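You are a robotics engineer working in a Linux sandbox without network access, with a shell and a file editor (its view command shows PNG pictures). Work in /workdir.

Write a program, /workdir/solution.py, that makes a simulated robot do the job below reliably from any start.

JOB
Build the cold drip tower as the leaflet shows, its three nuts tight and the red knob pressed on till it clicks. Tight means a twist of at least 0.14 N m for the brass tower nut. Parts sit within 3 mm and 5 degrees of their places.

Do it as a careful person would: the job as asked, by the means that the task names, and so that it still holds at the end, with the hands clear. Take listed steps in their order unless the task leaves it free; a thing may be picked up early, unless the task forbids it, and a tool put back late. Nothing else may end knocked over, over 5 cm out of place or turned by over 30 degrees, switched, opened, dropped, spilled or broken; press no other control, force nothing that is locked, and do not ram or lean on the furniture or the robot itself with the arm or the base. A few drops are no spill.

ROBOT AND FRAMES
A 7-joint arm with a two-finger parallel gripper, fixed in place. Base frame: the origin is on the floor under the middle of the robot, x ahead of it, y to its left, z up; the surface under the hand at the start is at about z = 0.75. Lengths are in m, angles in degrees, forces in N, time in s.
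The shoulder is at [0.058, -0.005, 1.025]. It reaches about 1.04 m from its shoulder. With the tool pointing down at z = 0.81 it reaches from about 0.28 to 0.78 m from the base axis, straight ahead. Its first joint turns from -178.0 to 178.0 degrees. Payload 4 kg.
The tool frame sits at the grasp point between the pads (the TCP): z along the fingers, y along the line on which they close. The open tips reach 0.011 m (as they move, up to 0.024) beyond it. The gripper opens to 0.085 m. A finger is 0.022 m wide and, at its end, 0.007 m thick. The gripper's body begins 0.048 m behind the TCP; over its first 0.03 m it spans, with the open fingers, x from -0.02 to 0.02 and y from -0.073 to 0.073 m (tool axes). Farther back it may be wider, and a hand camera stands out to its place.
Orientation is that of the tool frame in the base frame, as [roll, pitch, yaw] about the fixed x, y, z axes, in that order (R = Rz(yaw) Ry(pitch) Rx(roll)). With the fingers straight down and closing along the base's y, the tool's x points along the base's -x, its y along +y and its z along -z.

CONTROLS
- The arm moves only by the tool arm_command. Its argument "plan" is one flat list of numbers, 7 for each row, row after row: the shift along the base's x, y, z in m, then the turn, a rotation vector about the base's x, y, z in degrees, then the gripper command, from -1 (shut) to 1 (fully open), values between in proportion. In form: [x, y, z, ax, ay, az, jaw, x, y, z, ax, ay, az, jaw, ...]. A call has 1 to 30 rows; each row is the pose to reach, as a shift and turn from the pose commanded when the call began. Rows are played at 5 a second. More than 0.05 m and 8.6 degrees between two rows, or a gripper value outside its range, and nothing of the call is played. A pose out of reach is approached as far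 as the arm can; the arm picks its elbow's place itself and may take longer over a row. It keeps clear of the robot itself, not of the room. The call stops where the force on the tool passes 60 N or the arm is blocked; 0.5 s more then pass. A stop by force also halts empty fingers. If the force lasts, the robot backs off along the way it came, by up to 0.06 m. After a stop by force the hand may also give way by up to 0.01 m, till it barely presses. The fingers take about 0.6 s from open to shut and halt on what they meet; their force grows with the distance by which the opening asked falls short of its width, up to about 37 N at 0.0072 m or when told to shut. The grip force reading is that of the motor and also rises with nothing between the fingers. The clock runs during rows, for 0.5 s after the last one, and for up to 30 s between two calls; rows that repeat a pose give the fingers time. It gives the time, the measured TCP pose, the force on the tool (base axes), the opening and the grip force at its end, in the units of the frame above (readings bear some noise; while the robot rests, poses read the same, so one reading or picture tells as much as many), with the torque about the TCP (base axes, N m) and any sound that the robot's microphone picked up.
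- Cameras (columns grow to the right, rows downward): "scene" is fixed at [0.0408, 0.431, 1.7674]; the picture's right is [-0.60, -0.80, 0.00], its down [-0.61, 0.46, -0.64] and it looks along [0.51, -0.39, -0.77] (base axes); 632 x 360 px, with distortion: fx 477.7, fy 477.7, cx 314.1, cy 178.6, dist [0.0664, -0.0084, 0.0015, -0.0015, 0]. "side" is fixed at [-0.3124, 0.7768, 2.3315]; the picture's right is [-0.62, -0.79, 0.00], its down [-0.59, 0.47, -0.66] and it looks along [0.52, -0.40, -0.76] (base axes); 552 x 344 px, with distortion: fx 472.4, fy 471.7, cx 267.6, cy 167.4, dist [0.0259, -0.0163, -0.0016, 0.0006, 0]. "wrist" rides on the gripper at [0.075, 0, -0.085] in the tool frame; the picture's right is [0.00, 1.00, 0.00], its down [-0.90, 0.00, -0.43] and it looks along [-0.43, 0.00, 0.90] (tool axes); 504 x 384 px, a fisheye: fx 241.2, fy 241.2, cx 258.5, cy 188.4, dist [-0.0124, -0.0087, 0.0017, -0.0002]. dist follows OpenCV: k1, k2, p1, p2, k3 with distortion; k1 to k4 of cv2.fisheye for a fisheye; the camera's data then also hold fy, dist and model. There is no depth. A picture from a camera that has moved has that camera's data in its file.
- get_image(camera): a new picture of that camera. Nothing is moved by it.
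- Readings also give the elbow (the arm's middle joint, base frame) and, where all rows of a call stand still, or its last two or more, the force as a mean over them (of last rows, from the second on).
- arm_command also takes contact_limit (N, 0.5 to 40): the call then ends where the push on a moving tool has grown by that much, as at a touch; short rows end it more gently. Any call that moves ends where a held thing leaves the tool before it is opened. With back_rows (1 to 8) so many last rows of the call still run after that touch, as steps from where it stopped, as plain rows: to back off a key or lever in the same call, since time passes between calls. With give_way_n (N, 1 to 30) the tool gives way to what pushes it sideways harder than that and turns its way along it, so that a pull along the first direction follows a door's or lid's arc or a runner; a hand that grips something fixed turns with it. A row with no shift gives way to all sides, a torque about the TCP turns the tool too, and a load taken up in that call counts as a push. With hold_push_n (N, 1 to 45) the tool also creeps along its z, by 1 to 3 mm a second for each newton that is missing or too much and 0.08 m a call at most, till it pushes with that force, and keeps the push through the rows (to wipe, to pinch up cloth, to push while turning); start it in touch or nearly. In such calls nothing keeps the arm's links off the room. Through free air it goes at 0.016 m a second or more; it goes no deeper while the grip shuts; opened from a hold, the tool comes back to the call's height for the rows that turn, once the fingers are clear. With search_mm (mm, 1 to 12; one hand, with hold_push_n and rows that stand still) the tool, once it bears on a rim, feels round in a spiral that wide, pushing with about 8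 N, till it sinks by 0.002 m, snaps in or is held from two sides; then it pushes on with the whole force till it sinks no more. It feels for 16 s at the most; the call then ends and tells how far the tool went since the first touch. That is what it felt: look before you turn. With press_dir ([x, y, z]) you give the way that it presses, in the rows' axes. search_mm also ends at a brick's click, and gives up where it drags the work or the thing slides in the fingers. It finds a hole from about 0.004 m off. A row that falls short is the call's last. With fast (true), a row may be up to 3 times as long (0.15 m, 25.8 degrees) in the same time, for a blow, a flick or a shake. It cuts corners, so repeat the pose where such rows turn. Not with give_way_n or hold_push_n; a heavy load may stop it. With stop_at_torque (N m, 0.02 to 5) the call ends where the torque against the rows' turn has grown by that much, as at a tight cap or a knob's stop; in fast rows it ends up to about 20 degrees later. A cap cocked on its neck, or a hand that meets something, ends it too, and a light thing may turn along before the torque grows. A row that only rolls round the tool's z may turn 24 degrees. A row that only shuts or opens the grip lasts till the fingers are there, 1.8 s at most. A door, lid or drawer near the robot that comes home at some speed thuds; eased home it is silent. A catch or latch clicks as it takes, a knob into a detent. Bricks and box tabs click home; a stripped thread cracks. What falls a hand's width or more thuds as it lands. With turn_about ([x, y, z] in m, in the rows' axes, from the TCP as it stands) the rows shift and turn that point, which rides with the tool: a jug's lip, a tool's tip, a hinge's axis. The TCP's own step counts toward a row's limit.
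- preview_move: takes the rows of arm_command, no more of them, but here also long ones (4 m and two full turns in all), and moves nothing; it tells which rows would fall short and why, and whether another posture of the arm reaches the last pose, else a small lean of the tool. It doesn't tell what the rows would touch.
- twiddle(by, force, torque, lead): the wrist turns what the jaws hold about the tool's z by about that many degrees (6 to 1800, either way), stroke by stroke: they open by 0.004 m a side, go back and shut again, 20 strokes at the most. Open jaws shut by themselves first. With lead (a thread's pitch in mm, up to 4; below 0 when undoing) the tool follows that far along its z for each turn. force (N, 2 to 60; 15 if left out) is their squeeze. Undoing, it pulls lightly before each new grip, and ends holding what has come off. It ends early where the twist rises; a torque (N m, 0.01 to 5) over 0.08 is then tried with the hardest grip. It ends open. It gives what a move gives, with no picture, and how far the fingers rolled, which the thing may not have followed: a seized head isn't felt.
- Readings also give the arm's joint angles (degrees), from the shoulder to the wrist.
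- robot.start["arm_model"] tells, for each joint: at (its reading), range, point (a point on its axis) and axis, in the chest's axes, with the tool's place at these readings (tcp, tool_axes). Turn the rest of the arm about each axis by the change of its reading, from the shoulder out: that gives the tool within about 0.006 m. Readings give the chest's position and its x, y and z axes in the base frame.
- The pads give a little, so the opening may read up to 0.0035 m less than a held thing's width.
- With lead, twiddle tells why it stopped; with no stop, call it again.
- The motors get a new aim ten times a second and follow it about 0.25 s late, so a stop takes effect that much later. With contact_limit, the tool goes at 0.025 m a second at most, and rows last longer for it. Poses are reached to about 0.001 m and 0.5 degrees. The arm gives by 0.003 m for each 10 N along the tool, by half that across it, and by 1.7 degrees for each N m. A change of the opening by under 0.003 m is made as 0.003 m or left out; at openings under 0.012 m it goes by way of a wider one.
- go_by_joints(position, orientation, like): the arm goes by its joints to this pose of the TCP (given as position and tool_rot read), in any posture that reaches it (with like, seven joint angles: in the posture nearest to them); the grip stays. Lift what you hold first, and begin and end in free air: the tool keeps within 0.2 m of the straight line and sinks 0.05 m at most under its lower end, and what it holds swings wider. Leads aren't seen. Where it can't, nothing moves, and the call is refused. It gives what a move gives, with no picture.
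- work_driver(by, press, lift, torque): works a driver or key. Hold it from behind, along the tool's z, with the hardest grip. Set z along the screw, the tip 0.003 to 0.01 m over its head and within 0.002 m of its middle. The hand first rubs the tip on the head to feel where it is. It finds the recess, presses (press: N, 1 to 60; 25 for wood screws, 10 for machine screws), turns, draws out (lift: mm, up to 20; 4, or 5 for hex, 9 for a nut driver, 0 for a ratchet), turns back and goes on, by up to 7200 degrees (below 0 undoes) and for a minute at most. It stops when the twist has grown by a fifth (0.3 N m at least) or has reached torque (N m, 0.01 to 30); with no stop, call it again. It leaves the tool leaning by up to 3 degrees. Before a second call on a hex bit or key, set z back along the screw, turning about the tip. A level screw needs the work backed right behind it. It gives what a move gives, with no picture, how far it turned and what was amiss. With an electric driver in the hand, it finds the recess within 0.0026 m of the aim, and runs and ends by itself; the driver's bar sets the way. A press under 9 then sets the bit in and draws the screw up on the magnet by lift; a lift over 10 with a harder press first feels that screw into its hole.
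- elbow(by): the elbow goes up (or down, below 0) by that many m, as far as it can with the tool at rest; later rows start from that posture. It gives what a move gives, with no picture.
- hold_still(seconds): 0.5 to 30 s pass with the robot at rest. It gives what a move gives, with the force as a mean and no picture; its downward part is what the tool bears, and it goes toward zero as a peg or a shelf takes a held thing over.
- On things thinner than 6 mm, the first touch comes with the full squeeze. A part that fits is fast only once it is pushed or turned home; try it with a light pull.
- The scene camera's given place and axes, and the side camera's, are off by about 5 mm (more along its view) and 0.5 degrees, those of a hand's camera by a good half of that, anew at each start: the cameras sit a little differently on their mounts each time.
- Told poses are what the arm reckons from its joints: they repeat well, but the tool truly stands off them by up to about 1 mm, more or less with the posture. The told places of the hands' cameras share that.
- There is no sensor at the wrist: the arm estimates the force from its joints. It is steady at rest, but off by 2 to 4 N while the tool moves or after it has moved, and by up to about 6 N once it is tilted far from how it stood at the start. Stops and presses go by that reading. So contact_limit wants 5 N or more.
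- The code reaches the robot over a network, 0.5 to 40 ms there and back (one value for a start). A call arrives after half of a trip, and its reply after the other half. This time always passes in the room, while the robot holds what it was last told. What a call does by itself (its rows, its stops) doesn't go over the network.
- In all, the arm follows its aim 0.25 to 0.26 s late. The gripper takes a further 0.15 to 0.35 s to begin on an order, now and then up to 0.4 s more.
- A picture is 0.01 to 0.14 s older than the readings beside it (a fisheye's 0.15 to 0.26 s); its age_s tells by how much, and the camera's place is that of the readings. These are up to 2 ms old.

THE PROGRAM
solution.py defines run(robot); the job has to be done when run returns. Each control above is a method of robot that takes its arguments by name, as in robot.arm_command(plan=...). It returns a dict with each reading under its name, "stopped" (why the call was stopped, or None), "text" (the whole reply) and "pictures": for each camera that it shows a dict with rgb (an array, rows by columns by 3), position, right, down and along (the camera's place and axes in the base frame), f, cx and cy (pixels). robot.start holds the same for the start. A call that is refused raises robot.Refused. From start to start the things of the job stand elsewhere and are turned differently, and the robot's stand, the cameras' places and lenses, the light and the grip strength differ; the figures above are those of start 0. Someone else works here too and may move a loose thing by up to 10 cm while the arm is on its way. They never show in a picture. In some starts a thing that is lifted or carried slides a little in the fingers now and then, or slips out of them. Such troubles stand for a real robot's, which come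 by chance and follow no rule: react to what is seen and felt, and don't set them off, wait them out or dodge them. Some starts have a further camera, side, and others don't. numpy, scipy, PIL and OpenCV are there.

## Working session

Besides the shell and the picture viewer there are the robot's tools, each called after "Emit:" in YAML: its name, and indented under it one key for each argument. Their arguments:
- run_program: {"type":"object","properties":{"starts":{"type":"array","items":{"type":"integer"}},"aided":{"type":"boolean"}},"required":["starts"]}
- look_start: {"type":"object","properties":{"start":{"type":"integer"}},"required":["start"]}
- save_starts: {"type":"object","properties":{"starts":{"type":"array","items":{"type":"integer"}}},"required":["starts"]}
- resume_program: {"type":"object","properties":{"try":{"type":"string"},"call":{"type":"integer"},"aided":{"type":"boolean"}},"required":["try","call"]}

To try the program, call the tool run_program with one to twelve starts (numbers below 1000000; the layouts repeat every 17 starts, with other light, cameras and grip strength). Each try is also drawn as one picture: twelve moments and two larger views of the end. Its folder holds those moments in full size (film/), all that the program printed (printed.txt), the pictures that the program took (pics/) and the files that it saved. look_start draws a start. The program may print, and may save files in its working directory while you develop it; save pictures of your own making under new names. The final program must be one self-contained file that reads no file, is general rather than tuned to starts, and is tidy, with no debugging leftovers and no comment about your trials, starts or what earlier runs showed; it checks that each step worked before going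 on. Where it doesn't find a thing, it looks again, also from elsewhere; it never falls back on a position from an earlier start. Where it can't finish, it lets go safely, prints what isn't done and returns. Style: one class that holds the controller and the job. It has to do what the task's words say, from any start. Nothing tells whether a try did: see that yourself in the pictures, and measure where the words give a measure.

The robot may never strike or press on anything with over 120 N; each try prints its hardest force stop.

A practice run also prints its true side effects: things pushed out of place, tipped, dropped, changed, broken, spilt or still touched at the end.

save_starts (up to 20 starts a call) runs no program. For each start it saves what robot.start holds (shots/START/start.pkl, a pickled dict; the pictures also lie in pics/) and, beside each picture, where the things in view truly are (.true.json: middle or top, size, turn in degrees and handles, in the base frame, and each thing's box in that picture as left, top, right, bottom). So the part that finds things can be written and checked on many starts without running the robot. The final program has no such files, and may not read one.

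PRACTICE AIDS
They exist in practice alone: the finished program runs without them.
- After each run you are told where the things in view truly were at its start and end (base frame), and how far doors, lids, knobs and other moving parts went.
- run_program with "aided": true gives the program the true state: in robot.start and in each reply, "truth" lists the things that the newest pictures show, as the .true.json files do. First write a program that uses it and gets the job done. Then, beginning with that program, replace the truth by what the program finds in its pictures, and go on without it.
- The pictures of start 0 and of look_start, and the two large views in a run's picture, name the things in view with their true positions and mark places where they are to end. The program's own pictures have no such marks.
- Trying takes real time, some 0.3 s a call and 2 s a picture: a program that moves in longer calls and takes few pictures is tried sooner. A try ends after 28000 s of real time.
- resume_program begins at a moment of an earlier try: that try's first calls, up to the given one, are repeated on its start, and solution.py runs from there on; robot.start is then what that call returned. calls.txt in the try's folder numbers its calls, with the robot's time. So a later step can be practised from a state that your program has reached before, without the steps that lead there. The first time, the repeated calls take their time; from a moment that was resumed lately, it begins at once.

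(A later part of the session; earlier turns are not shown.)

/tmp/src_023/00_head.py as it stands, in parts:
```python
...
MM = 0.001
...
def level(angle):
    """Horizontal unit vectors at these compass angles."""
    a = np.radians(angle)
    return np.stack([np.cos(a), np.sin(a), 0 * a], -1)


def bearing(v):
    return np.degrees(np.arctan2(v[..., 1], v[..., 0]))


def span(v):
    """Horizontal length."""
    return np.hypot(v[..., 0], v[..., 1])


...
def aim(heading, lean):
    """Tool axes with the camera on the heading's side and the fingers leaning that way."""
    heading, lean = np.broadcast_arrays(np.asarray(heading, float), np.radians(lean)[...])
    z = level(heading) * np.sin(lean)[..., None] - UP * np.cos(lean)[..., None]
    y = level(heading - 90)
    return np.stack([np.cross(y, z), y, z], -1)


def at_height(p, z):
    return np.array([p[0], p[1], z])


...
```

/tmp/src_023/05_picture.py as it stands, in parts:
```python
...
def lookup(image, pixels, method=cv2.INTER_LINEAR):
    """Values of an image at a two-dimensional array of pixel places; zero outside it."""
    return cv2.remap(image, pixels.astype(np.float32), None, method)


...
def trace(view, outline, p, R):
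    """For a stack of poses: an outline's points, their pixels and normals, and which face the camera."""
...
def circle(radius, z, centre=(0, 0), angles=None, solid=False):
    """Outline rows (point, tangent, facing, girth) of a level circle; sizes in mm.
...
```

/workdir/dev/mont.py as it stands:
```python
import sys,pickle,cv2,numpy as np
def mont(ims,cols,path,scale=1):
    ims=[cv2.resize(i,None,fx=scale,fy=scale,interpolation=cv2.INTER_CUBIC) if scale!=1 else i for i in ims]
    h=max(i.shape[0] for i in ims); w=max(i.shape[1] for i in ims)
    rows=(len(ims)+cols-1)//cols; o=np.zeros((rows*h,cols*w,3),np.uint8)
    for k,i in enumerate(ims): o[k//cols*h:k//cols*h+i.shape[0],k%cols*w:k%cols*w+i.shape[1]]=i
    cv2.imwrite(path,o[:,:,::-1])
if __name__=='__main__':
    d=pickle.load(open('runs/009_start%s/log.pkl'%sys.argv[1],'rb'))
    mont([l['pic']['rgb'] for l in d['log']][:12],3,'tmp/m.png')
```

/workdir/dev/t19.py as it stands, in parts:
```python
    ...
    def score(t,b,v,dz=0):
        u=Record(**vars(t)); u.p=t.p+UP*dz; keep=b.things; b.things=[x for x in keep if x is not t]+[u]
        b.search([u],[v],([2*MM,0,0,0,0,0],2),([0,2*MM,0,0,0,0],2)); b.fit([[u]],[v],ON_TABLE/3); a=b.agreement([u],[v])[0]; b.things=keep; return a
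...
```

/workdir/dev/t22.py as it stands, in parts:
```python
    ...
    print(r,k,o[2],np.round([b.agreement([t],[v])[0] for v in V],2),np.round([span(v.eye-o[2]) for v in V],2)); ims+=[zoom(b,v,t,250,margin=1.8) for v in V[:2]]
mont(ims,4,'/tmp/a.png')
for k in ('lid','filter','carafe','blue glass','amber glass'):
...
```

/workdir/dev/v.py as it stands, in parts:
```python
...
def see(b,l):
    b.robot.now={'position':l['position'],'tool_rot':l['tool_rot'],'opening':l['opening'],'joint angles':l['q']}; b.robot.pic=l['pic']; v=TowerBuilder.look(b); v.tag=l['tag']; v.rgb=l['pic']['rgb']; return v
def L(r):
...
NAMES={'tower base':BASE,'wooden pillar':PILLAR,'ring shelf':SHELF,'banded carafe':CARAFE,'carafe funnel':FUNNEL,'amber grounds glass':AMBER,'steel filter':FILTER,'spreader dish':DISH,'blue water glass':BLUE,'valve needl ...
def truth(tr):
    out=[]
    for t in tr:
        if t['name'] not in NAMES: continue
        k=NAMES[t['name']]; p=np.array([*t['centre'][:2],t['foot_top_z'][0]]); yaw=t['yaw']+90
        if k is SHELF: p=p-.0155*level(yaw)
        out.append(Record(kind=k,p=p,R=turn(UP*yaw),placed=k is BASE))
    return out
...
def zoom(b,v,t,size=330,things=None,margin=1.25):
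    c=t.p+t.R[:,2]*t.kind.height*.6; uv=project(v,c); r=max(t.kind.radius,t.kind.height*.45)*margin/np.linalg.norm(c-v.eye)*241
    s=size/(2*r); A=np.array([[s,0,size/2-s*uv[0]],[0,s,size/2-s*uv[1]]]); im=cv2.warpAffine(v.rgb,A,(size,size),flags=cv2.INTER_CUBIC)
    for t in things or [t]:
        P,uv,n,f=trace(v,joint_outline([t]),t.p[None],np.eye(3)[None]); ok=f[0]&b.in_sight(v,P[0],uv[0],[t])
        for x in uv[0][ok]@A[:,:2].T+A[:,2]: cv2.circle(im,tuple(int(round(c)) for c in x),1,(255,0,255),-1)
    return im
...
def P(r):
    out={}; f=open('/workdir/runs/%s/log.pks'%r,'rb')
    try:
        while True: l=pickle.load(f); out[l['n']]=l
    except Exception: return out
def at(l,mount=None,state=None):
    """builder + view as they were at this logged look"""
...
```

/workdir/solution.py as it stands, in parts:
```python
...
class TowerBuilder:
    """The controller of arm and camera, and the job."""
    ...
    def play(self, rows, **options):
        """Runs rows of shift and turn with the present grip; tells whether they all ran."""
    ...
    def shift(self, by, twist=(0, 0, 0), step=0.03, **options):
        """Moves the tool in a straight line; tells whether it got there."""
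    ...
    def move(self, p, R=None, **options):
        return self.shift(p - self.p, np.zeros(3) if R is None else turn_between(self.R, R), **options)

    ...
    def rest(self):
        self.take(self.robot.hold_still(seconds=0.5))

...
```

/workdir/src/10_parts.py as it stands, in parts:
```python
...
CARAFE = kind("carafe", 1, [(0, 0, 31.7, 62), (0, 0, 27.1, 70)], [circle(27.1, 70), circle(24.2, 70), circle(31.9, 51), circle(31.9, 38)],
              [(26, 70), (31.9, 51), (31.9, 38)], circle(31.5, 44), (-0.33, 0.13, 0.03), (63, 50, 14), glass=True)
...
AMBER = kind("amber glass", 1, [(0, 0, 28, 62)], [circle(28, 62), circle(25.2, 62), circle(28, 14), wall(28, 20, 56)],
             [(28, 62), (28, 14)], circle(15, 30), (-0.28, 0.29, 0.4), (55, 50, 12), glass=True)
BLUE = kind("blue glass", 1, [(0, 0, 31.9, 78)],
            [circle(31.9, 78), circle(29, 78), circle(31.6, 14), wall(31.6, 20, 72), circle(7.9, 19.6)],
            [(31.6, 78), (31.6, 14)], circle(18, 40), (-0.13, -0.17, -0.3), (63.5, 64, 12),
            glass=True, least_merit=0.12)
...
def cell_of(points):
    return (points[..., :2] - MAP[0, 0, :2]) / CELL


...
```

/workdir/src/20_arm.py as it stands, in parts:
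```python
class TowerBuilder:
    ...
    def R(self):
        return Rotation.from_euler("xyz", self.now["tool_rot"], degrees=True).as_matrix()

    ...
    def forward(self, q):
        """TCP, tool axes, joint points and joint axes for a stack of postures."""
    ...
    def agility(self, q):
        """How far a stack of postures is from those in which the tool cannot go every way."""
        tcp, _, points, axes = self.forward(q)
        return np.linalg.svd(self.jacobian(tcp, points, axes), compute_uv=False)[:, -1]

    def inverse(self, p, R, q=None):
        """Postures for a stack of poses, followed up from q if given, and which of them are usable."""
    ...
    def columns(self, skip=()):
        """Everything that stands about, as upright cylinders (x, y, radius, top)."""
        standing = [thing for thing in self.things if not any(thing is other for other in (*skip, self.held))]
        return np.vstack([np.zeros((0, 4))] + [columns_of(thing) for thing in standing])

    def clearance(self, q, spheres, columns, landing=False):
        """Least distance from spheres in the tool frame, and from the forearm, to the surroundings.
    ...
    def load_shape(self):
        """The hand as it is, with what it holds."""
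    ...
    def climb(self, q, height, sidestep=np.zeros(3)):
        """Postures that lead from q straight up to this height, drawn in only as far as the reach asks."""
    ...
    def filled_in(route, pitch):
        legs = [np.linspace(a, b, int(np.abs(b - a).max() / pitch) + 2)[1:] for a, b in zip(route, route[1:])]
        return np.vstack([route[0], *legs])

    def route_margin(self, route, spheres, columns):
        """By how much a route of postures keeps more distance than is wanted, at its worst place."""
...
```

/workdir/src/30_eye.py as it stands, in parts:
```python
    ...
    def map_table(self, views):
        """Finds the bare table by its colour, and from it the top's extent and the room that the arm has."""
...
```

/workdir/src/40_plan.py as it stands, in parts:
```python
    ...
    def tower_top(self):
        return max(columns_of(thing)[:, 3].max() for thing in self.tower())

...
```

```bash
cd /workdir && cat runs/024_start36/dev.txt | cut -c1-220 | tail -50
```

```text
 181    #28 confirm carafe 1 agree 0.64 moved [-1.  -1.4] 0.0 TRUE-EST [-0.5  2.1  0. ] tilt 0
 186    #29 confirm carafe 1 agree 0.55 moved [0.9 1.4] 0.0 TRUE-EST [-1.5  0.6  0. ] tilt 0
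 191       gripped TRUE-EST [-1.5  0.8  0. ] tilt 0 traced 160 grip-plan [-0.2  0.1 -0.2]
 192       #31 lifted agree 0.73 TRUE-EST [-1.3  0.8 -0.5] tilt 0
 197    #32 sight agree 0.79 base agree 0.79 moved [-0.1  0.6] off base [0. 0.] TRUE-EST [-0.  -0.7  0. ] tilt 0 yaw 0.2
 197       in hand agree 0.66>0.68 moved [ 0.3 -0.  -0.2] turn(tool) [-0. -0. -0.] w64.0 TRUE-EST [-1.3 -0.2 -0.1] tilt 0
 204       down to [ 0.1  0.1 96.6]
 210       > stopped in row 25: TOUCH foot [630.3 -45.2 766.1] F [-0.5  0.3  1.7] w64.0
 210    sink True off [0.2 0.1 0.1] F [-0.5  0.3  1.7]
 218    #33 confirm base 2 agree 0.81 moved [ 0.2 -0.7] 0.2 TRUE-EST [-0.2  0.   0. ] tilt 0 yaw -0.0
 218    #33 confirm carafe 1 agree 0.86 moved [ 0.  -0.1] -0.0 TRUE-EST [-1.2  1.2  0. ] tilt 0
 218 PICK funnel [ 534.3 -280.5] lean -5 gap 12.0 [-31.  48.  -0.  76.  -0.  61.  -1.] real 189 call 139
 224    #34 confirm funnel 1 agree 0.87 moved [-0.  0.] -0.0 TRUE-EST [-0.2  0.4 -0.5] tilt 0
 228    #35 confirm funnel 1 agree 0.87 moved [-0.3 -0. ] 0.0 TRUE-EST [ 0.   0.5 -0.5] tilt 0
 233       gripped TRUE-EST [-0.   0.7  0.5] tilt 0 traced 44 grip-plan [-0.3  0.6 -0.2]
 234       #37 lifted agree 0.77 TRUE-EST [ 0.2  0.6 -0.6] tilt 0
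 240    #38 sight agree 0.71 carafe agree 0.71 moved [-0.4  0.2] off base [-0.  -0.1] TRUE-EST [-0.9  0.9  0. ] tilt 0
 240       in hand agree 0.77>0.77 moved [-0.   0.1 -0. ] turn(tool) [-0.  0. -0.] w55.3 TRUE-EST [ 0.2  0.9 -0.7] tilt 0
 247       down to [ 0.2 -0.  33.8]
 250       > stopped in row 12: TOUCH foot [630.8 -46.  835.4] F [ 0.4 -0.7  0.2] w55.3
 252       down to [ 0.3 -0.1  0.2]
 252    sink True off [ 0.3 -0.1  0.2] F [ 0.4 -0.6  5.4]
 259    #39 confirm base 3 agree 0.79 moved [-0.1 -0.2] 0.0 TRUE-EST [ 0.2 -0.1  0. ] tilt 0 yaw 0.2
 259    #39 confirm funnel 1 agree 0.85 moved [0.6 0.4] -0.0 TRUE-EST [-0.4  0.6 -0.5] tilt 0
 259 PICK pillar [487.4 226.5] lean 58 gap 12.0 [ 57.  32.   2. 139. -61. -52.   9.] real 222 call 169
 269    #40 confirm pillar 1 agree 0.70 moved [-0.2 -0.3] 0.0 TRUE-EST [-0.2 -0.2  0. ] tilt 0
 273    #41 confirm pillar 1 agree 0.72 moved [-0.3 -0.2] 0.0 TRUE-EST [ 0.1 -0.   0. ] tilt 0
 277       gripped TRUE-EST [-0.1  0.5  0. ] tilt 0 traced 42 grip-plan [ 1.4  1.  -0.2]
 278       #43 lifted agree 0.71 TRUE-EST [0.5 0.5 0.7] tilt 0
 288    #44 sight agree 0.71 base agree 0.72 moved [-0.2 -0.1] off base [0. 0.] TRUE-EST [0.4 0.  0. ] tilt 0 yaw -0.1
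 288       in hand agree 0.77>0.76 moved [-0.2 -0.   0.1] turn(tool) [-0.  -0.1  0. ] w16.4 TRUE-EST [-0.3  0.8  0.7] tilt 1
 290       down to [ -0.1   0.  242.7]
 292       > stopped in row 11: TOUCH foot [679.5 -82.4 988.9] F [-0.6 -1.1 -0.9] w16.4
 299       down to [ 0.5 -0.4 73.3]
 302       > stopped in row 13: TOUCH foot [679.9 -83.3 783. ] F [ 0.  -0.8  0.3] w16.4
 304       > stopped in row 8: TOUCH foot [680.2 -82.8 768.1] F [ 2.4 -3.1 -0.8] w16.4
 305       down to [ 0.9 -0.2 -0.6]
 305    sink True off [ 0.9 -0.2 -0.6] F [ 1.5 -3.9  3.4]
 310 MISHAP there is no free way for the arm
 313 SURVEY from #45
 315 MISHAP in recovery there is no free way for the arm
 317 SURVEY from #45
 318 MISHAP in recovery there is no free way for the arm
 320 SURVEY from #45
 321 MISHAP in recovery there is no free way for the arm
 324 SURVEY from #45
 325 MISHAP in recovery there is no free way for the arm
 327 SURVEY from #45
 328 MISHAP in recovery there is no free way for the arm
 330 END real 292
```

View /workdir/start0/pics/000_scene.png

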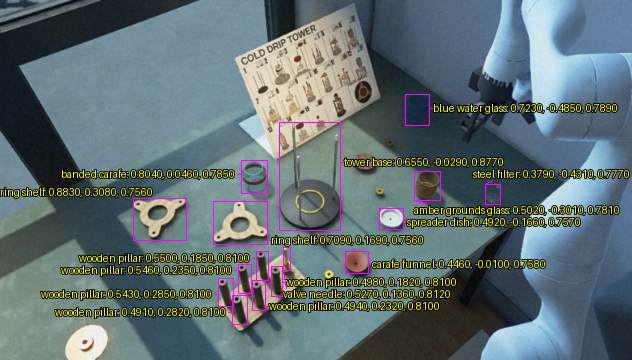

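```bash
cd /workdir && ls runs/024_start36; tail -22 runs/024_start36/calls.txt | cut -c1-250; cat > dev/t23.py <<'EOF'
exec(open('dev/v.py').read())
ls=P('024_start36'); l=ls[44]; b,v=at(l)
print(l['q'],l['position'],l['tool_rot'])
pk=ls[27] if 27 in ls else None
print([ (n,ls[n]['tag']) for n in ls])
EOF
python3 dev/t23.py
```

```text
calls.txt
dev.txt
film
film.png
log.pks
pics
printed.txt
solution.py
195 298.8 s arm_command
196 301.9 s arm_command
197 304.0 s arm_command
198 305.4 s arm_command
199 307.1 s arm_command
200 310.2 s arm_command
201 312.0 s hold_still
202 312.7 s arm_command
203 314.6 s arm_command
204 316.4 s hold_still
205 317.1 s arm_command
206 318.0 s arm_command
207 319.7 s hold_still
208 320.5 s arm_command
209 321.4 s arm_command
210 323.1 s hold_still
211 323.8 s arm_command
212 324.7 s arm_command
213 326.5 s hold_still
214 327.2 s arm_command
215 328.1 s arm_command
216 329.7 s arm_command
[0.7, 38.6, 58.9, 83.5, 90.9, -94.1, -71.0] [0.6739, -0.0877, 1.1098] [179.3, -58.0, 44.1]
[(1, 'survey'), (2, 'survey'), (3, 'survey'), (4, 'survey'), (5, 'survey'), (6, 'survey'), (7, 'survey'), (8, 'survey'), (9, 'survey'), (10, 'survey'), (11, 'survey'), (12, 'survey'), (13, 'survey'), (14, 'survey'), (15, 'survey'), (16, 'survey'), (17, 'survey'), (18, 'pick'), (19, 'pick'), (20, 'pick'), (21, 'lifted'), (22, 'held'), (23, 'after'), (24, 'drag'), (25, 'drag'), (26, 'drag'), (27, 'drag'), (28, 'pick'), (29, 'pick'), (30, 'pick'), (31, 'lifted'), (32, 'held'), (33, 'inspect'), (34, 'pick'), (35, 'pick'), (36, 'pick'), (37, 'lifted'), (38, 'held'), (39, 'inspect'), (40, 'pick'), (41, 'pick'), (42, 'pick'), (43, 'lifted'), (44, 'held')]
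```

```bash
cd /workdir && cat > dev/t23.py <<'EOF'
exec(open('dev/v.py').read())
ls=P('024_start36'); l=ls[44]; b,v=at(l)
b.room[:]=1
part=b.held; b.held=None; part.p=at_height(part.p,.766); part.placed=True
q=b.q; p,R=b.p,b.R
print('p',p,np.degrees(q))
for z in (1.1,1.07,1.04,1.0,.96,.92,.88,.86,.9,.95,1.0,1.04):
    q,ok=b.inverse(at_height(p,z)[None],R[None],q[None]); q=q[0]; print(z,np.degrees(q).round(),ok,b.agility(q[None]))
b.now={**b.now,'joint angles':np.degrees(q),'position':at_height(p,1.04),'opening':.0265}
spot=b.base.p; heading=bearing(spot-b.shoulder)
g,ok=b.inverse(at_height(spot-0.06*level(heading),b.tower_top()+.06)[None],aim([heading],0)); print(np.degrees(g).round(),ok)
sph,col=b.load_shape(),b.columns()
for first,second in [(0,0),(1.12,1.12),(1.2,1.2),(1.27,1.27)]:
    route=b.climb(b.q,first)+b.climb(g[0],second)[::-1]
    path=b.filled_in(route,.04); gap=b.clearance(path,sph,col); tcp=b.forward(path)[0]
    print(first,second,b.route_margin(route,sph,col),gap.min(),b.agility(path).min(),span(tcp-b.shoulder).min(), tcp[gap.argmin()])
EOF
python3 dev/t23.py
```

```text
p [ 0.67 -0.09  1.11] [  0.7  38.6  58.9  83.5  90.9 -94.1 -71. ]
1.1 [  1.  39.  59.  84.  91. -94. -70.] [ True] [0.12]
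1.07 [  0.  41.  58.  87.  89. -93. -66.] [ True] [0.12]
1.04 [ -0.  44.  57.  90.  88. -92. -62.] [ True] [0.13]
1.0 [ -1.  47.  55.  93.  85. -92. -57.] [ True] [0.13]
0.96 [ -2.  50.  53.  95.  83. -91. -52.] [ True] [0.13]
0.92 [ -3.  54.  52.  96.  80. -91. -47.] [ True] [0.13]
0.88 [ -4.  59.  50.  97.  77. -90. -43.] [ True] [0.13]
0.86 [ -4.  61.  49.  97.  76. -90. -41.] [ True] [0.13]
0.9 [ -3.  56.  50.  96.  79. -90. -45.] [ True] [0.13]
0.95 [ -2.  51.  53.  95.  82. -91. -51.] [ True] [0.13]
1.0 [ -1.  47.  55.  93.  85. -91. -57.] [ True] [0.13]
1.04 [ -0.  43.  56.  90.  88. -92. -62.] [ True] [0.13]
[[-5. 28.  0. 66. -0. 86.  0.]] [ True]
0 0 0.003953148672764009 0.018668765 0.0376771622425467 0.5116619496233776 [ 0.68 -0.09  1.04]
1.12 1.12 0.0020824709801024873 0.020130713 0.03144156993367496 0.5116619496233776 [ 0.67 -0.09  1.04]
1.2 1.2 -6.536108169903666e-05 0.020130713 0.02428212972766988 0.5116619496233658 [ 0.67 -0.09  1.04]
1.27 1.27 -0.00154310580968811 0.020130713 0.0193563139677063 0.5116619496233626 [ 0.67 -0.09  1.04]
```

```bash
cd /workdir && cat > dev/t23.py <<'EOF'
exec(open('dev/v.py').read())
ls=P('024_start36'); b,v=at(ls[18]); views=[see(b,ls[n]) for n in range(1,18)]
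b.map_table(views); room=b.room
im=np.dstack([b.bare*80+b.top*80,np.uint8(np.clip(room*1000,0,255)),0*b.top]).astype(np.uint8)
l=ls[44]; b,v=at(l); b.room=room
part=b.held; b.held=None; part.p=at_height(part.p,.766); part.placed=True
q=b.q; p,R=b.p,b.R
for z in (1.1,1.07,1.04,1.0,.96,.92,.88,.86,.9,.95,1.0,1.04):
    q,ok=b.inverse(at_height(p,z)[None],R[None],q[None]); q=q[0]
b.now={**b.now,'joint angles':np.degrees(q),'position':at_height(p,1.04),'opening':.0265}
spot=b.base.p; heading=bearing(spot-b.shoulder)
g,ok=b.inverse(at_height(spot-0.06*level(heading),b.tower_top()+.06)[None],aim([heading],0)); print(np.degrees(g).round(),ok)
sph,col=b.load_shape(),b.columns()
for first,second in [(0,0),(1.12,1.12),(1.2,1.2),(1.27,1.27)]:
    route=b.climb(b.q,first)+b.climb(g[0],second)[::-1]
    path=b.filled_in(route,.04); gap=b.clearance(path,sph,col); tcp=b.forward(path)[0]
    print(first,second,b.route_margin(route,sph,col),gap.min(),b.agility(path).min(),span(tcp-b.shoulder).min(), tcp[gap.argmin()], gap[0])
for j in b.forward(q[None])[2][0]: cv2.circle(im,cell_of(j).round().astype(int).tolist(),4,(0,0,255),-1)
cv2.imwrite('/tmp/a.png',im[200:850])
EOF
python3 dev/t23.py; sed -n 1,12p runs/024_start31/dev.txt | cut -c1-200;  grep -n -B6 -A6 "no free way" runs/024_start31/dev.txt | cut -c1-200
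```

```text
[[-5. 28.  0. 66. -0. 86.  0.]] [ True]
0 0 -0.03150000013411045 -0.0065 0.0376771622425467 0.5116619496233776 [ 0.81 -0.19  1.11] 0.020130713
1.12 1.12 -0.03150000013411045 -0.0065 0.03144156993367496 0.5116619496233776 [ 0.81 -0.17  1.21] 0.020130713
1.2 1.2 -0.03300000037997961 -0.008 0.02428212972766988 0.5116619496233658 [ 0.86 -0.21  1.4 ] 0.020130713
1.27 1.27 -0.03150000013411045 -0.0065 0.0193563139677063 0.5116619496233626 [ 0.83 -0.13  1.47] 0.020130713
   0 SURVEY from #1
  24    #7 confirm base 1 agree 0.70 moved [ 0.  -0.2] -0.1 TRUE-EST [-3.1 -3.2  0. ] tilt 0 yaw -0.3
  24    #7 confirm base 1 agree 0.70 moved [ 0. -0.] -0.0 TRUE-EST [-3.1 -3.2  0. ] tilt 0 yaw -0.3
  68    mount [ 3.1 -0.8  2.8 -0.2 -1.9  4.3] base 0.582 pill 0.66 pill 0.65 pill 0.64 pill 0.64 pill 0.63 pill 0.61 need 0.39 shel 0.87 shel 0.85 dish 0.89 funn 0.82 lid 0.78 ambe 0.66 cara 0.57 blue
  68 PICK carafe [ 393.  -228.3] lean -5 gap 12.0 [-35.  29.  -0. 106.  -0.  51.  -0.] real 79 call 56
  90    #18 confirm carafe 1 agree 0.57 moved [-0.8 -0.7] 0.0 TRUE-EST [-1.2 -0.1  0. ] tilt 0
  94    #19 confirm carafe 1 agree 0.47 moved [-0. -1.] -0.0 TRUE-EST [-1.2  1.   0. ] tilt 0
  99       gripped TRUE-EST [-1.1  1.2  0. ] tilt 0 traced 154 grip-plan [0.1 0.1 0.1]
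 100       #21 lifted agree 0.71 TRUE-EST [-0.5  0.9  0.4] tilt 0
 105    #22 sight agree 0.76 base agree 0.76 moved [-0.3 -0.1] off base [0. 0.] TRUE-EST [-0.4 -0.3  0. ] tilt 0 yaw 0.2
 105       in hand agree 0.66>0.68 moved [ 0.1  0.2 -0.2] turn(tool) [-0. -0. -0.] w64.0 TRUE-EST [-0.9 -0.5  0.1] tilt 0
 113       down to [-0.3  0.5 96.8]
39- 204    #35 sight agree 0.66 base agree 0.59 moved [-0.3 -0.1] off base [0. 0.] TRUE-EST [ 0.1 -0.3  0. ] tilt 0 yaw -0.1
40- 204       in hand agree 0.77>0.77 moved [ 0.2  0.  -0.1] turn(tool) [-0.   0.1  0. ] w16.8 TRUE-EST [-0.1 -0.5  0.3] tilt 0
41- 206       down to [  0.5  -0.4 242.6]
42- 212       down to [ -0.3  -0.  113.6]
43- 219       > stopped in row 28: TOUCH foot [ 517.1 -453.9  766.1] F [ 1.8 -0.4  2.3] w16.8
44- 219    sink True off [ 0.1 -0.7  0.1] F [ 1.8 -0.4  2.3]
45: 223 MISHAP there is no free way for the arm
46- 226 SURVEY from #36
47- 261       by joints True [ -79.  -33. -118.   -2. -143.  141.  136.]
48- 277    #42 confirm base 4 agree 0.64 moved [0.7 0. ] 0.1 TRUE-EST [-0.6 -0.4  0. ] tilt 0 yaw -0.2
49- 277    #42 confirm base 4 agree 0.64 moved [-0.   0.1] -0.0 TRUE-EST [-0.6 -0.3  0. ] tilt 0 yaw -0.2
50- 300    mount [ 3.1 -0.8  2.8 -0.2 -1.9  4.3] base 0.582 pill 0.67 pill 0.61 pill 0.61 pill 0.60 pill 0.59 need 0.45 shel 0.83 shel 0.81 dish 0.93 lid 0.79 ambe 0.70 blue 0.41 nut 0.67 nut 0.65 nut
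51- 300 PICK pillar [ 590.3 -137.2] lean 58 gap 12.0 [-25.  32.  -1. 137.  21. -47.  -4.] real 261 call 196
```

```bash
cd /workdir && cat > dev/t24.py <<'EOF'
exec(open('dev/v.py').read())
for r in sorted(glob.glob('runs/02[234]_*')):
    r=r[5:]
    if not os.path.exists('runs/%s/log.pks'%r): continue
    ls=P(r); print(r); seen=set()
    for n,l in ls.items():
        held=[x[0] for x in l['things'] if x[4]]
        if l['tag']!='held' or not held or held[0] not in('funnel','dish','lid') or held[0] in seen: continue
        sup={'funnel':'carafe','dish':'amber glass','lid':'blue glass'}[held[0]]
        e=[x for x in l['things'] if x[0]==sup and x[3]]
        tr={NAMES[t['name']].name:t for t in l['truth'] if t['name'] in NAMES}
        if not e or sup not in tr or 'base' not in tr: continue
        seen.add(held[0]); be=[x for x in l['things'] if x[0]=='base'][0][1]
        T=np.array(tr[sup]['centre'][:2]); B=np.array(tr['base']['centre'][:2])
        print('   #%d'%n,sup,'true off base',(T-B)*1e3,'est off base',(e[0][1]-be)[:2]*1e3,'base err',(B-be[:2])*1e3,'err',(T-e[0][1][:2])*1e3)
EOF
python3 dev/t24.py
```

```text
022_start1
   #24 carafe true off base [1. 0.] est off base [ 0.15 -1.08] base err [0.37 0.21] err [1.22 1.29]
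   #57 amber glass true off base [1. 2.] est off base [ 0.89 -1.37] base err [-0.19 -2.5 ] err [-0.08  0.87]
022_start8
   #24 carafe true off base [-2. -1.] est off base [-0.77 -2.34] base err [0.82 0.11] err [-0.41  1.46]
   #68 amber glass true off base [0. 0.] est off base [-0.66  0.17] base err [-1.07  0.6 ] err [-0.41  0.43]
   #108 blue glass true off base [0. 0.] est off base [-2.54  0.22] base err [-1.85  0.22] err [ 0.68 -0.  ]
023_start18
   #28 carafe true off base [1. 1.] est off base [ 0.02 -0.05] base err [ 0.53 -0.36] err [1.5  0.69]
   #76 amber glass true off base [-1. -2.] est off base [-0.26 -1.51] base err [ 0.74 -0.05] err [-0.   -0.54]
   #136 blue glass true off base [-1.  0.] est off base [-0.54 -0.16] base err [0.51 0.13] err [0.06 0.29]
023_start19
   #51 carafe true off base [1. 0.] est off base [ 0.87 -0.34] base err [-0.59  0.71] err [-0.46  1.06]
   #93 amber glass true off base [0. 0.] est off base [-0.4 -0.2] base err [-1.03 -0.01] err [-0.63  0.19]
023_start20
   #30 carafe true off base [0. 0.] est off base [ 0.19 -0.44] base err [-0.42  0.06] err [-0.61  0.5 ]
   #86 amber glass true off base [-1. -1.] est off base [-1.36 -0.63] base err [0.27 0.24] err [ 0.63 -0.14]
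   #146 blue glass true off base [2. 0.] est off base [0.32 0.15] base err [-0.5   0.84] err [1.18 0.68]
023_start22
   #28 carafe true off base [0. 0.] est off base [-0.09 -0.02] base err [-0.2  -0.16] err [-0.1  -0.14]
   #76 amber glass true off base [ 0. -1.] est off base [ 0.01 -1.45] base err [ 0.26 -0.17] err [0.25 0.28]
   #142 blue glass true off base [ 0. -2.] est off base [-0.19 -0.5 ] base err [0.05 1.17] err [ 0.25 -0.32]
023_start24
   #50 carafe true off base [-1. -2.] est off base [-0.17  0.02] base err [-1.38 -0.04] err [-2.21 -2.06]
   #92 amber glass true off base [ 1. -2.] est off base [ 0.51 -1.01] base err [-1.46  0.23] err [-0.97 -0.77]
023_start29
   #136 carafe true off base [1. 0.] est off base [ 0.07 -0.79] base err [-1.04  0.2 ] err [-0.11  0.99]
   #178 amber glass true off base [2. 0.] est off base [0.94 0.32] base err [-1.61 -0.02] err [-0.55 -0.34]
   #238 blue glass true off base [0. 0.] est off base [0.36 0.15] base err [-0.51 -0.13] err [-0.87 -0.28]
024_start21
   #28 carafe true off base [0. 0.] est off base [-0.1 -1.2] base err [-0.11 -0.02] err [-0.01  1.18]
   #70 amber glass true off base [ 0. -1.] est off base [ 0.3  -0.32] base err [-0.04  0.26] err [-0.34 -0.41]
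   #131 blue glass true off base [0. 0.] est off base [0.18 0.41] base err [-0.09  0.06] err [-0.26 -0.36]
024_start23
   #27 carafe true off base [1. 0.] est off base [-0.04 -1.43] base err [0.82 0.98] err [1.86 2.4 ]
   #76 amber glass true off base [-1. -2.] est off base [-0.61 -1.67] base err [0.91 1.46] err [0.52 1.13]
   #136 blue glass true off base [ 1. -1.] est off base [ 0.42 -0.5 ] base err [0.   1.58] err [0.58 1.08]
024_start25
   #29 carafe true off base [0. 0.] est off base [0.4  0.93] base err [-0.78 -0.63] err [-1.18 -1.56]
   #73 amber glass true off base [2. 1.] est off base [1.05 0.81] base err [-1.11 -0.78] err [-0.16 -0.58]
   #135 blue glass true off base [0. 1.] est off base [-0.05  0.42] base err [-1.   -1.27] err [-0.95 -0.69]
024_start26
   #27 carafe true off base [-2.  1.] est off base [-0.41 -0.18] base err [0.73 0.81] err [-0.85  1.99]
   #69 amber glass true off base [1. 1.] est off base [1.28 0.34] base err [0.17 0.86] err [-0.11  1.52]
   #139 blue glass true off base [1. 1.] est off base [0.54 0.19] base err [-0.33  0.58] err [0.13 1.39]
024_start27
   #38 carafe true off base [0. 2.] est off base [-0.17  0.28] base err [ 0.25 -0.06] err [0.42 1.66]
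   #82 amber glass true off base [-1.  1.] est off base [ 0.96 -1.17] base err [ 0.2 -0.6] err [-1.76  1.57]
   #145 blue glass true off base [-1.  0.] est off base [-1.   -0.07] base err [ 0.02 -0.74] err [ 0.03 -0.68]
024_start31
   #28 carafe true off base [ 1. -1.] est off base [ 0.49 -0.21] base err [-0.53 -0.28] err [-0.02 -1.07]
   #83 amber glass true off base [ 2. -1.] est off base [ 0.52 -0.57] base err [-0.95  0.36] err [ 0.53 -0.07]
   #144 blue glass true off base [-1. -2.] est off base [-1.51 -1.79] base err [-0.69 -0.43] err [-0.17 -0.64]
024_start34
   #31 carafe true off base [-1.  0.] est off base [-0.13  0.09] base err [-0.11  0.18] err [-0.98  0.08]
   #91 amber glass true off base [ 1. -1.] est off base [ 1.96 -0.99] base err [-0.24  0.62] err [-1.2   0.61]
   #158 blue glass true off base [0. 0.] est off base [0.14 0.14] base err [0.15 0.65] err [0.01 0.5 ]
024_start36
   #38 carafe true off base [-1.  1.] est off base [ 0.02 -0.14] base err [-0.22  0.01] err [-1.24  1.15]
024_start46
   #82 carafe true off base [1. 0.] est off base [-0.64 -1.36] base err [0.57 0.85] err [2.21 2.21]
   #144 amber glass true off base [-1.  1.] est off base [-0.22  0.03] base err [ 1.53 -0.58] err [0.75 0.39]
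   #205 blue glass true off base [ 0. -1.] est off base [ 0.7  -0.81] base err [0.87 0.57] err [0.17 0.38]
```

```bash
cd /workdir && for r in 27 34 46 21; do echo == $r; awk '/PICK dish/{f=1} /PICK pillar/{f=0} f' runs/024_start$r/dev.txt | cut -c1-190 | tail -14; done
```

```text
== 27
 576    #78 confirm dish 1 agree 0.89 moved [-0.9 -0. ] 0.0 TRUE-EST [ 0.4 -0.9 -0.2] tilt 0
 579    #79 confirm dish 1 agree 0.87 moved [ 0.1 -0.1] 0.0 TRUE-EST [ 0.3 -0.8 -0.2] tilt 0
 584       gripped TRUE-EST [ 0.5 -0.8 -0.2] tilt 0 traced 42 grip-plan [-0.4 -0.2  0.8]
 585       #81 lifted agree 0.74 TRUE-EST [ 0.3 -0.8 -0.3] tilt 0
 592    #82 sight agree 0.65 amber glass agree 0.53 moved [-0.3  0.3] off base [ 0.9 -1. ] TRUE-EST [-1.5  1.3  0. ] tilt 0
 592       in hand agree 0.54>0.54 moved [-0.1 -0.   0.2] turn(tool) [-0.  -0.1  0. ] w59.2 TRUE-EST [0.7 0.1 0.2] tilt 0
 597       down to [-0.8  0.1  7.7]
 599       > stopped in row 6: TOUCH foot [ 482.3 -393.3  925.6] F [-0.8  0.   0.5] w59.2
 600       > stopped in row 4: TOUCH foot [ 482.2 -393.4  925.1] F [-1.1  0.7  0.4] w59.2
 601       BEAR 0.0  [-1.  -0.1 -0.5] foot 924.6 F [-2.5  0.7  8.1]
 602       in hand agree 0.39>0.49 moved [ 0.2 -0.1 -0.5] turn(tool) [-0.   0.2  0. ] w59.2 TRUE-EST [ 0.7 -0.5  0.6] tilt 4
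 602    sink True off [-0.2 -0.2  1.1] F [-2.4  0.6  8.1]
 608    #84 confirm base 10 agree 0.70 moved [-0.1  0.1] -0.2 TRUE-EST [ 0.5 -0.8  0. ] tilt 0 yaw -0.2
 608    #84 confirm dish 1 agree 0.79 moved [-0.1  0. ] 0.0 TRUE-EST [ 0.7 -0.8  1.8] tilt 4
== 34
 619    #87 confirm dish 1 agree 0.88 moved [-0.2 -0.3] 0.0 TRUE-EST [ 0.7  0.9 -0.2] tilt 0
 623    #88 confirm dish 1 agree 0.86 moved [ 0.1 -0.1] 0.0 TRUE-EST [ 0.6  1.  -0.2] tilt 0
 627       gripped TRUE-EST [ 0.8 -0.  -0.2] tilt 0 traced 45 grip-plan [ 0.1  0.1 -0.8]
 628       #90 lifted agree 0.78 TRUE-EST [-0.1  0.1 -0.9] tilt 0
 634    #91 sight agree 0.74 amber glass agree 0.63 moved [-0.1  0.1] off base [ 1.8 -0.9] TRUE-EST [-1.1  0.5  0. ] tilt 0
 634       in hand agree 0.52>0.53 moved [-0.1 -0.1  0.2] turn(tool) [-0.  -0.1  0. ] w60.1 TRUE-EST [-0.   0.7 -0.2] tilt 0
 639       down to [-0.9  0.4  7.6]
 640       > stopped in row 6: TOUCH foot [630.3 -64.9 926. ] F [ 0.5 -0.3  2.1] w60.1
 642       > stopped in row 4: TOUCH foot [629.1 -64.6 924.9] F [ 1.  -0.7  0.8] w60.1
 643       BEAR 0.0  [-0.2  0.2  0. ] foot 924.9 F [-0.8 -0.3  7.9]
 644       in hand agree 0.31>0.37 moved [ 0.2 -0.1 -0.7] turn(tool) [-0.   0.3  0. ] w60.1 TRUE-EST [-0.   0.5  0.6] tilt 3
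 644    sink True off [ 0.  -0.1  1.2] F [-0.8 -0.4  7.8]
 650    #93 confirm base 10 agree 0.68 moved [-0.2 -0.2] -0.3 TRUE-EST [-0.1  0.8  0. ] tilt 0 yaw 0.8
 650    #93 confirm dish 1 agree 0.83 moved [-0.5 -0.2] 0.0 TRUE-EST [0.6 0.9 1.8] tilt 3
== 46
 972    #140 confirm dish 1 agree 0.90 moved [-0.6  0.4] 0.0 TRUE-EST [ 0.  -0.6 -0.2] tilt 0
 975    #141 confirm dish 1 agree 0.89 moved [0.1 0.4] 0.0 TRUE-EST [-0.1 -1.  -0.2] tilt 0
 980       gripped TRUE-EST [ 0.  -1.  -0.2] tilt 0 traced 44 grip-plan [0.3 0.3 0.2]
 981       #143 lifted agree 0.78 TRUE-EST [ 0.1 -1.1 -0.2] tilt 0
 988    #144 sight agree 0.72 amber glass agree 0.66 moved [0.  0.2] off base [-0.3  0.2] TRUE-EST [0.7 0.2 0. ] tilt 0
 988       in hand agree 0.62>0.61 moved [-0.1 -0.   0.1] turn(tool) [ 0. -0. -0.] w59.1 TRUE-EST [ 0.3 -0.6 -0.8] tilt 0
 994       down to [0.2 0.7 8.4]
 996       > stopped in row 7: TOUCH foot [ 432.9 -444.4  924.8] F [-0.5 -1.   0.6] w59.1
 997       > stopped in row 3: TOUCH foot [ 432.8 -444.8  924.8] F [ 0.2 -1.4 -0.2] w58.9
 998       BEAR 0.0  [-0.2 -0.1 -0.1] foot 924.7 F [0.7 0.7 7.1]
1000       in hand agree 0.46>0.48 moved [ 0.  -0.1 -0.5] turn(tool) [-0.   0.4  0. ] w58.9 TRUE-EST [ 0.4  0.1 -0.2] tilt 3
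1000    sink True off [ 0.4 -1.   1. ] F [0.8 0.6 7. ]
1006    #146 confirm base 10 agree 0.69 moved [ 0.5 -0.5] -0.2 TRUE-EST [ 0.9 -0.1  0. ] tilt 0 yaw 0.4
1006    #146 confirm dish 1 agree 0.84 moved [-0.2 -0.2] 0.0 TRUE-EST [ 0.4 -0.1  0.8] tilt 3
== 21
 465 PICK dish [ 218.4 -705.2] lean 15 gap 12.0 [-78.  58.  -0.  58.  -1.  50.   3.] real 419 call 300
 473    #66 confirm dish 1 agree 0.89 moved [-1.1  0.3] 0.0 TRUE-EST [ 0.7 -0.1 -0.2] tilt 0
 476    #67 confirm dish 1 agree 0.85 moved [-0.1  0.3] 0.0 TRUE-EST [ 0.7 -0.4 -0.2] tilt 0
 481       gripped TRUE-EST [ 0.7 -0.3 -0.2] tilt 0 traced 44 grip-plan [-0.4  0.2 -0.2]
 482       #69 lifted agree 0.81 TRUE-EST [ 0.9  0.3 -0.8] tilt 0
 489    #70 sight agree 0.70 amber glass agree 0.70 moved [ 0.  -0.3] off base [ 0.4 -0.4] TRUE-EST [-0.3 -0.1  0. ] tilt 0
 489       in hand agree 0.66>0.66 moved [-0.1 -0.1  0.2] turn(tool) [ 0.  -0.1 -0. ] w57.9 TRUE-EST [ 0.8 -0.2 -0.6] tilt 0
 494       down to [0.3 0.  7. ]
 495       down to [-0.  -0.4  0.1]
 495    sink True off [-0.  -0.4  0.1] F [ 0.3 -0.7  7. ]
 501    #71 confirm base 10 agree 0.74 moved [-0.  0.] 0.1 TRUE-EST [0.1 0.5 0. ] tilt 0 yaw 0.2
 501    #71 confirm dish 1 agree 0.78 moved [ 0.2 -0.3] 0.0 TRUE-EST [ 0.5  0.1 -0.2] tilt 0
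```

```bash
cd /workdir && cat > dev/t25.py <<'EOF'
exec(open('dev/v.py').read())
ims=[]
for r,n,k in [('024_start27',82,AMBER),('024_start34',91,AMBER),('024_start46',144,AMBER),('024_start23',27,CARAFE),('024_start46',82,CARAFE),('024_start26',27,CARAFE)]:
    ls=P(r); b,v=at(ls[n]); t=[t for t in b.things if t.kind is k][0]
    ims.append(zoom(b,v,t,420,margin=1.6))
cv2.imwrite('/tmp/a.png',np.vstack([np.hstack(ims[:3]),np.hstack(ims[3:])])[...,::-1])
EOF
python3 dev/t25.py
```

```text
(no output)
```

View /tmp/a.png

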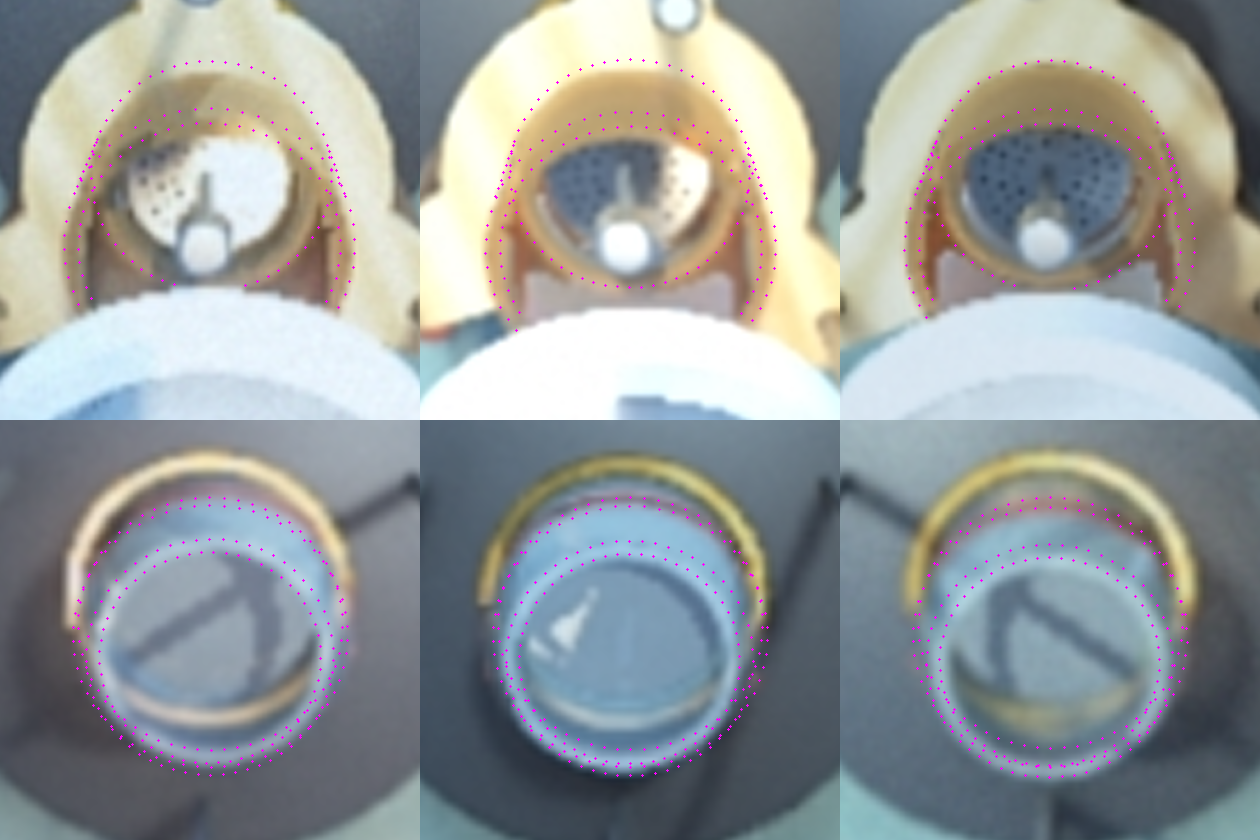

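```bash
cd /workdir && cat > dev/t26.py <<'EOF'
exec(open('dev/v.py').read())
# for each view of a kind at known truth, score(r,dx,dy) at rim height; print best radii
def ringscore(b,v,t,c,z,rs):
    out=[]
    for r in rs:
        o=circle(r,z); P_,uv,n,f=trace(v,o,c,np.tile(np.eye(3),(len(c),1,1)))
        ok=lookup(v.mask,uv,cv2.INTER_NEAREST)==2
        fld=lookup(v.field,uv); u,w=n[...,0],n[...,1]
        out.append((ok*(fld[...,0]*(u*u-w*w)+fld[...,1]*2*u*w)).sum(1)/(ok.sum(1)+3))
    return np.array(out)
g=np.arange(-3.5,3.6,.35); D=np.array([(x,y,0) for x in g for y in g])*MM
rs=np.arange(20,34,.25)
k={'c':CARAFE,'a':AMBER,'b':BLUE}[sys.argv[1]]; z={'c':70,'a':62,'b':78}[sys.argv[1]]
prof={}
for r in sorted(glob.glob('runs/024_*'))+sorted(glob.glob('runs/023_*'))[:4]:
    ls=P(r[5:]); done={}
    for n,l in ls.items():
        if l['tag'] not in('pick','inspect'): continue
        tr=[t for t in truth(l['truth']) if t.kind is k]
        if not tr: continue
        t=tr[0]; 
        if span(t.p-np.array(l['position']))>.075: continue
        last=[x for x in l['things'] if x[3]][-1][0]
        if l['tag']=='inspect' and last!=k.name: continue
        if l['tag']=='pick' and (t.p[2]>.755 or span(t.p-np.array(l['position']))>.02): continue
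        key=l['tag']+('' if l['tag']=='inspect' else 'low' if l['position'][2]<t.p[2]+k.height else 'high')
        if key in done: continue
        done[key]=1
        b,v=at(l); S=ringscore(b,v,t,t.p+D,z,rs)
        i=(np.maximum(S,0)**3).sum(0).argmax(); prof.setdefault(key,[]).append(S[:,i])
        print(r[5:],n,key,D[i][:2]*1e3,end=' | ')
print()
for key,p in prof.items():
    m=np.mean(p,0); print(key,len(p),' '.join('%.2f:%.2f'%(rs[i],m[i]) for i in range(1,len(rs)-1) if m[i]>m[i-1] and m[i]>m[i+1])); print((m*100).round().astype(int))
EOF
python3 dev/t26.py c; python3 dev/t26.py a | tail -6;  python3 dev/t26.py b | tail -6
```

```text
024_start21 18 pickhigh [-0.35  0.  ] | 024_start21 19 picklow [-0.35 -0.35] | 024_start21 23 inspect [ 1.75 -1.4 ] | 024_start23 17 pickhigh [-1.05 -0.35] | 024_start23 18 picklow [-1.05  0.  ] | 024_start23 22 inspect [-0.35 -1.05] | 024_start25 18 pickhigh [0.35 0.35] | 024_start25 19 picklow [1.05 0.35] | 024_start25 24 inspect [1.4  1.05] | 024_start26 17 pickhigh [-0.7  -0.35] | 024_start26 18 picklow [ 0.7  -1.05] | 024_start26 22 inspect [ 0.35 -1.4 ] | 024_start27 28 pickhigh [-0.35  0.7 ] | 024_start27 29 picklow [-0.7  0.7] | 024_start27 33 inspect [ 0.7 -2.1] | 024_start31 18 pickhigh [-1.05  1.05] | 024_start31 19 picklow [-2.1   1.05] | 024_start31 23 inspect [-0.35  0.35] | 024_start34 21 pickhigh [0. 0.] | 024_start34 22 picklow [0.7 0. ] | 024_start34 26 inspect [ 2.1  -0.35] | 024_start36 28 pickhigh [ 0.7 -0.7] | 024_start36 29 picklow [-0.35 -0.35] | 024_start36 33 inspect [ 2.1 -0.7] | 024_start46 42 pickhigh [-0.7   0.35] | 024_start46 43 picklow [-0.7   1.05] | 024_start46 77 inspect [-1.4 -2.1] | 023_start18 18 pickhigh [-0.35  0.35] | 023_start18 19 picklow [-0.7   0.35] | 023_start18 23 inspect [-1.05 -1.4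 ] | 023_start19 41 pickhigh [-1.05 -1.4 ] | 023_start19 42 picklow [ 0.   -0.35] | 023_start19 46 inspect [ 1.4  -0.35] | 023_start20 20 pickhigh [-0.7  0.7] | 023_start20 21 picklow [-1.75  1.75] | 023_start20 25 inspect [ 2.1  -1.05] | 023_start22 18 pickhigh [ 1.05 -1.75] | 023_start22 19 picklow [-1.05  0.  ] | 023_start22 23 inspect [0.35 0.  ] | 
pickhigh 13 23.25:0.61 25.75:0.63
[19 19 21 23 24 28 33 38 45 51 55 59 61 61 61 58 53 48 45 46 53 58 62 63 62 59 55 50 43 36 29 22 17 13 10  8  7  6  6  6  6  6  6  6  6  7  7  8  8  9  9 10 11 11 12 12]
picklow 13 20.25:0.01 23.25:0.59 26.00:0.57 29.75:-0.00 31.75:0.01 32.75:-0.00 33.50:-0.00
[ 1  1  1  2  3  5  7 10 18 31 43 53 58 59 56 47 36 27 22 21 26 34 44 52 57 57 52 44 33 24 17 12  8  6  3  1  0  0  0  0  0  0  0  0  0  1  1  1  1  0  0  0  0 -1  0 -1]
inspect 13 22.50:0.54 27.25:0.85
[32 36 39 42 45 48 50 52 53 53 54 54 54 55 56 58 61 64 68 71 74 77 80 81 83 84 84 85 85 85 85 85 84 84 83 82 80 78 76 73 69 65 61 58 55 52 51 50 50 50 50 49 48 46 44 42]
pickhigh 12 25.00:0.57 28.00:0.81
[-1  0  1  1  2  3  4  4  5  5  5  5  7 10 16 24 34 43 50 55 57 56 52 46 40 37 41 51 62 71 76 80 81 80 78 74 68 60 51 42 32 23 17 12  9  7  6  6  6  6  6  6  6  6  6  6]
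picklow 12 21.50:0.06 25.25:0.60 28.00:0.71 33.00:0.01
[ 1  2  2  3  4  5  6  5  6  7  9 11 13 15 17 20 25 35 44 53 58 60 58 54 49 46 46 47 51 56 62 68 71 70 67 62 55 45 35 26 19 12  7  4  1  0  0 -1 -1 -1  0  1  1  1  1  1]
inspect 8 20.75:0.66 26.25:0.87
[64 66 66 66 66 65 64 63 60 55 49 42 38 38 43 53 63 71 77 81 83 84 85 86 86 87 86 86 85 83 81 79 77 74 71 66 59 51 42 33 25 19 15 12 10  9  8  8  9 10 12 15 18 21 25 28]
024_start21 115 pickhigh [0.35 0.35] | 024_start21 116 picklow [0.   0.35] | 024_start23 120 pickhigh [0.   0.35] | 024_start23 121 picklow [-0.35  0.35] | 024_start25 119 pickhigh [ 1.05 -0.7 ] | 024_start25 120 picklow [ 1.05 -0.35] | 024_start26 123 pickhigh [-1.05 -0.7 ] | 024_start26 124 picklow [-0.7 -0.7] | 024_start27 129 pickhigh [-0.7   0.35] | 024_start27 130 picklow [-1.05  0.35] | 024_start31 127 pickhigh [-0.35  0.7 ] | 024_start31 128 picklow [-0.35  0.7 ] | 024_start34 142 pickhigh [-0.7  0. ] | 024_start34 143 picklow [-0.35 -0.35] | 024_start46 189 pickhigh [-1.05  0.7 ] | 024_start46 190 picklow [-0.7   1.05] | 023_start18 120 pickhigh [-0.35  0.7 ] | 023_start18 121 picklow [-0.35  0.35] | 023_start20 130 pickhigh [-1.05  0.35] | 023_start20 131 picklow [-1.4   0.35] | 023_start22 126 pickhigh [-0.35  0.  ] | 023_start22 127 picklow [-0.35  0.35] | 
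pickhigh 11 22.25:0.10 23.00:0.08 23.75:0.07 29.00:0.57 32.00:0.71
[ 9  8  8  8  7  7  7  9  9 10  9  8  8  8  7  7  7  8  9  9 10 10 11 11 11 11 11 12 14 18 24 32 40 47 53 56 57 55 49 41 31 24 25 33 44 56 64 69 71 70 67 62 54 45 34 24]
picklow 11 20.25:0.04 20.75:0.04 21.50:0.05 22.00:0.05 23.25:0.07 24.00:0.09 25.00:0.06 26.25:0.07 29.00:0.59 32.00:0.72
[ 4  4  4  4  4  5  5  5  5  5  5  5  6  7  6  8  9  8  8  6  6  6  6  6  6  7  6  6  6  6  8 13 24 37 48 56 59 57 49 37 23 12  9 16 30 46 59 68 72 72 67 58 46 33 22 14]
```

```bash
cd /workdir && cat src/*.py | sed '$d' | sed '$d' > solution.py && cat >> solution.py <<'EOF'

def run(robot):
    np.set_printoptions(suppress=True, precision=2, linewidth=200)
    b = TowerBuilder(robot)
    for P0, lean in (((0.48, -0.39, 1.10), 0), ((0.62, -0.06, 1.10), 8)):
        P0 = np.array(P0)
        b.move(P0, aim(bearing(P0), lean)); b.rest(); b.move(P0); b.rest()
        e = lambda: (b.p - P0)[:2] * 1e3
        print('start', e())
        b.play([[*(P0 - b.p)[:2], -0.005 * (i + 1), 0, 0, 0] for i in range(16)], contact_limit=7); print('down', e(), b.p[2], b.now['stopped'])
        for _ in range(3): b.rest(); print(' rest', e(), b.p[2])
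        for _ in range(3):
            b.play([[*(P0 - b.p)[:2], -0.002 * (i + 1), 0, 0, 0] for i in range(3)], contact_limit=7); print('slow corr', e(), b.p[2])
        for _ in range(3):
            b.play([[0, 0, -0.002 * (i + 1), 0, 0, 0] for i in range(3)], contact_limit=7); print('slow none', e(), b.p[2])
        for _ in range(3):
            b.play([[0, 0, -0.005 * (i + 1), 0, 0, 0] for i in range(3)], contact_limit=7); print('fast none', e(), b.p[2])
        for d in ((1, 0), (1, 0), (-1, 0), (-1, 0), (0, 1), (0, 1), (0, -1), (0, -1)):
            p = b.p; b.shift(np.array([*d, 0]) * MM); print(d, (b.p - p) * 1e3, end=' ')
        print()
EOF
tail -25 solution.py | head -5
```

```text
        if mishaps:
            print("Not done:", ", ".join(task.kind.name for task in STEPS[max(len(self.tower()) - 1, 0):]))
        self.shift(UP * 0.03)
```

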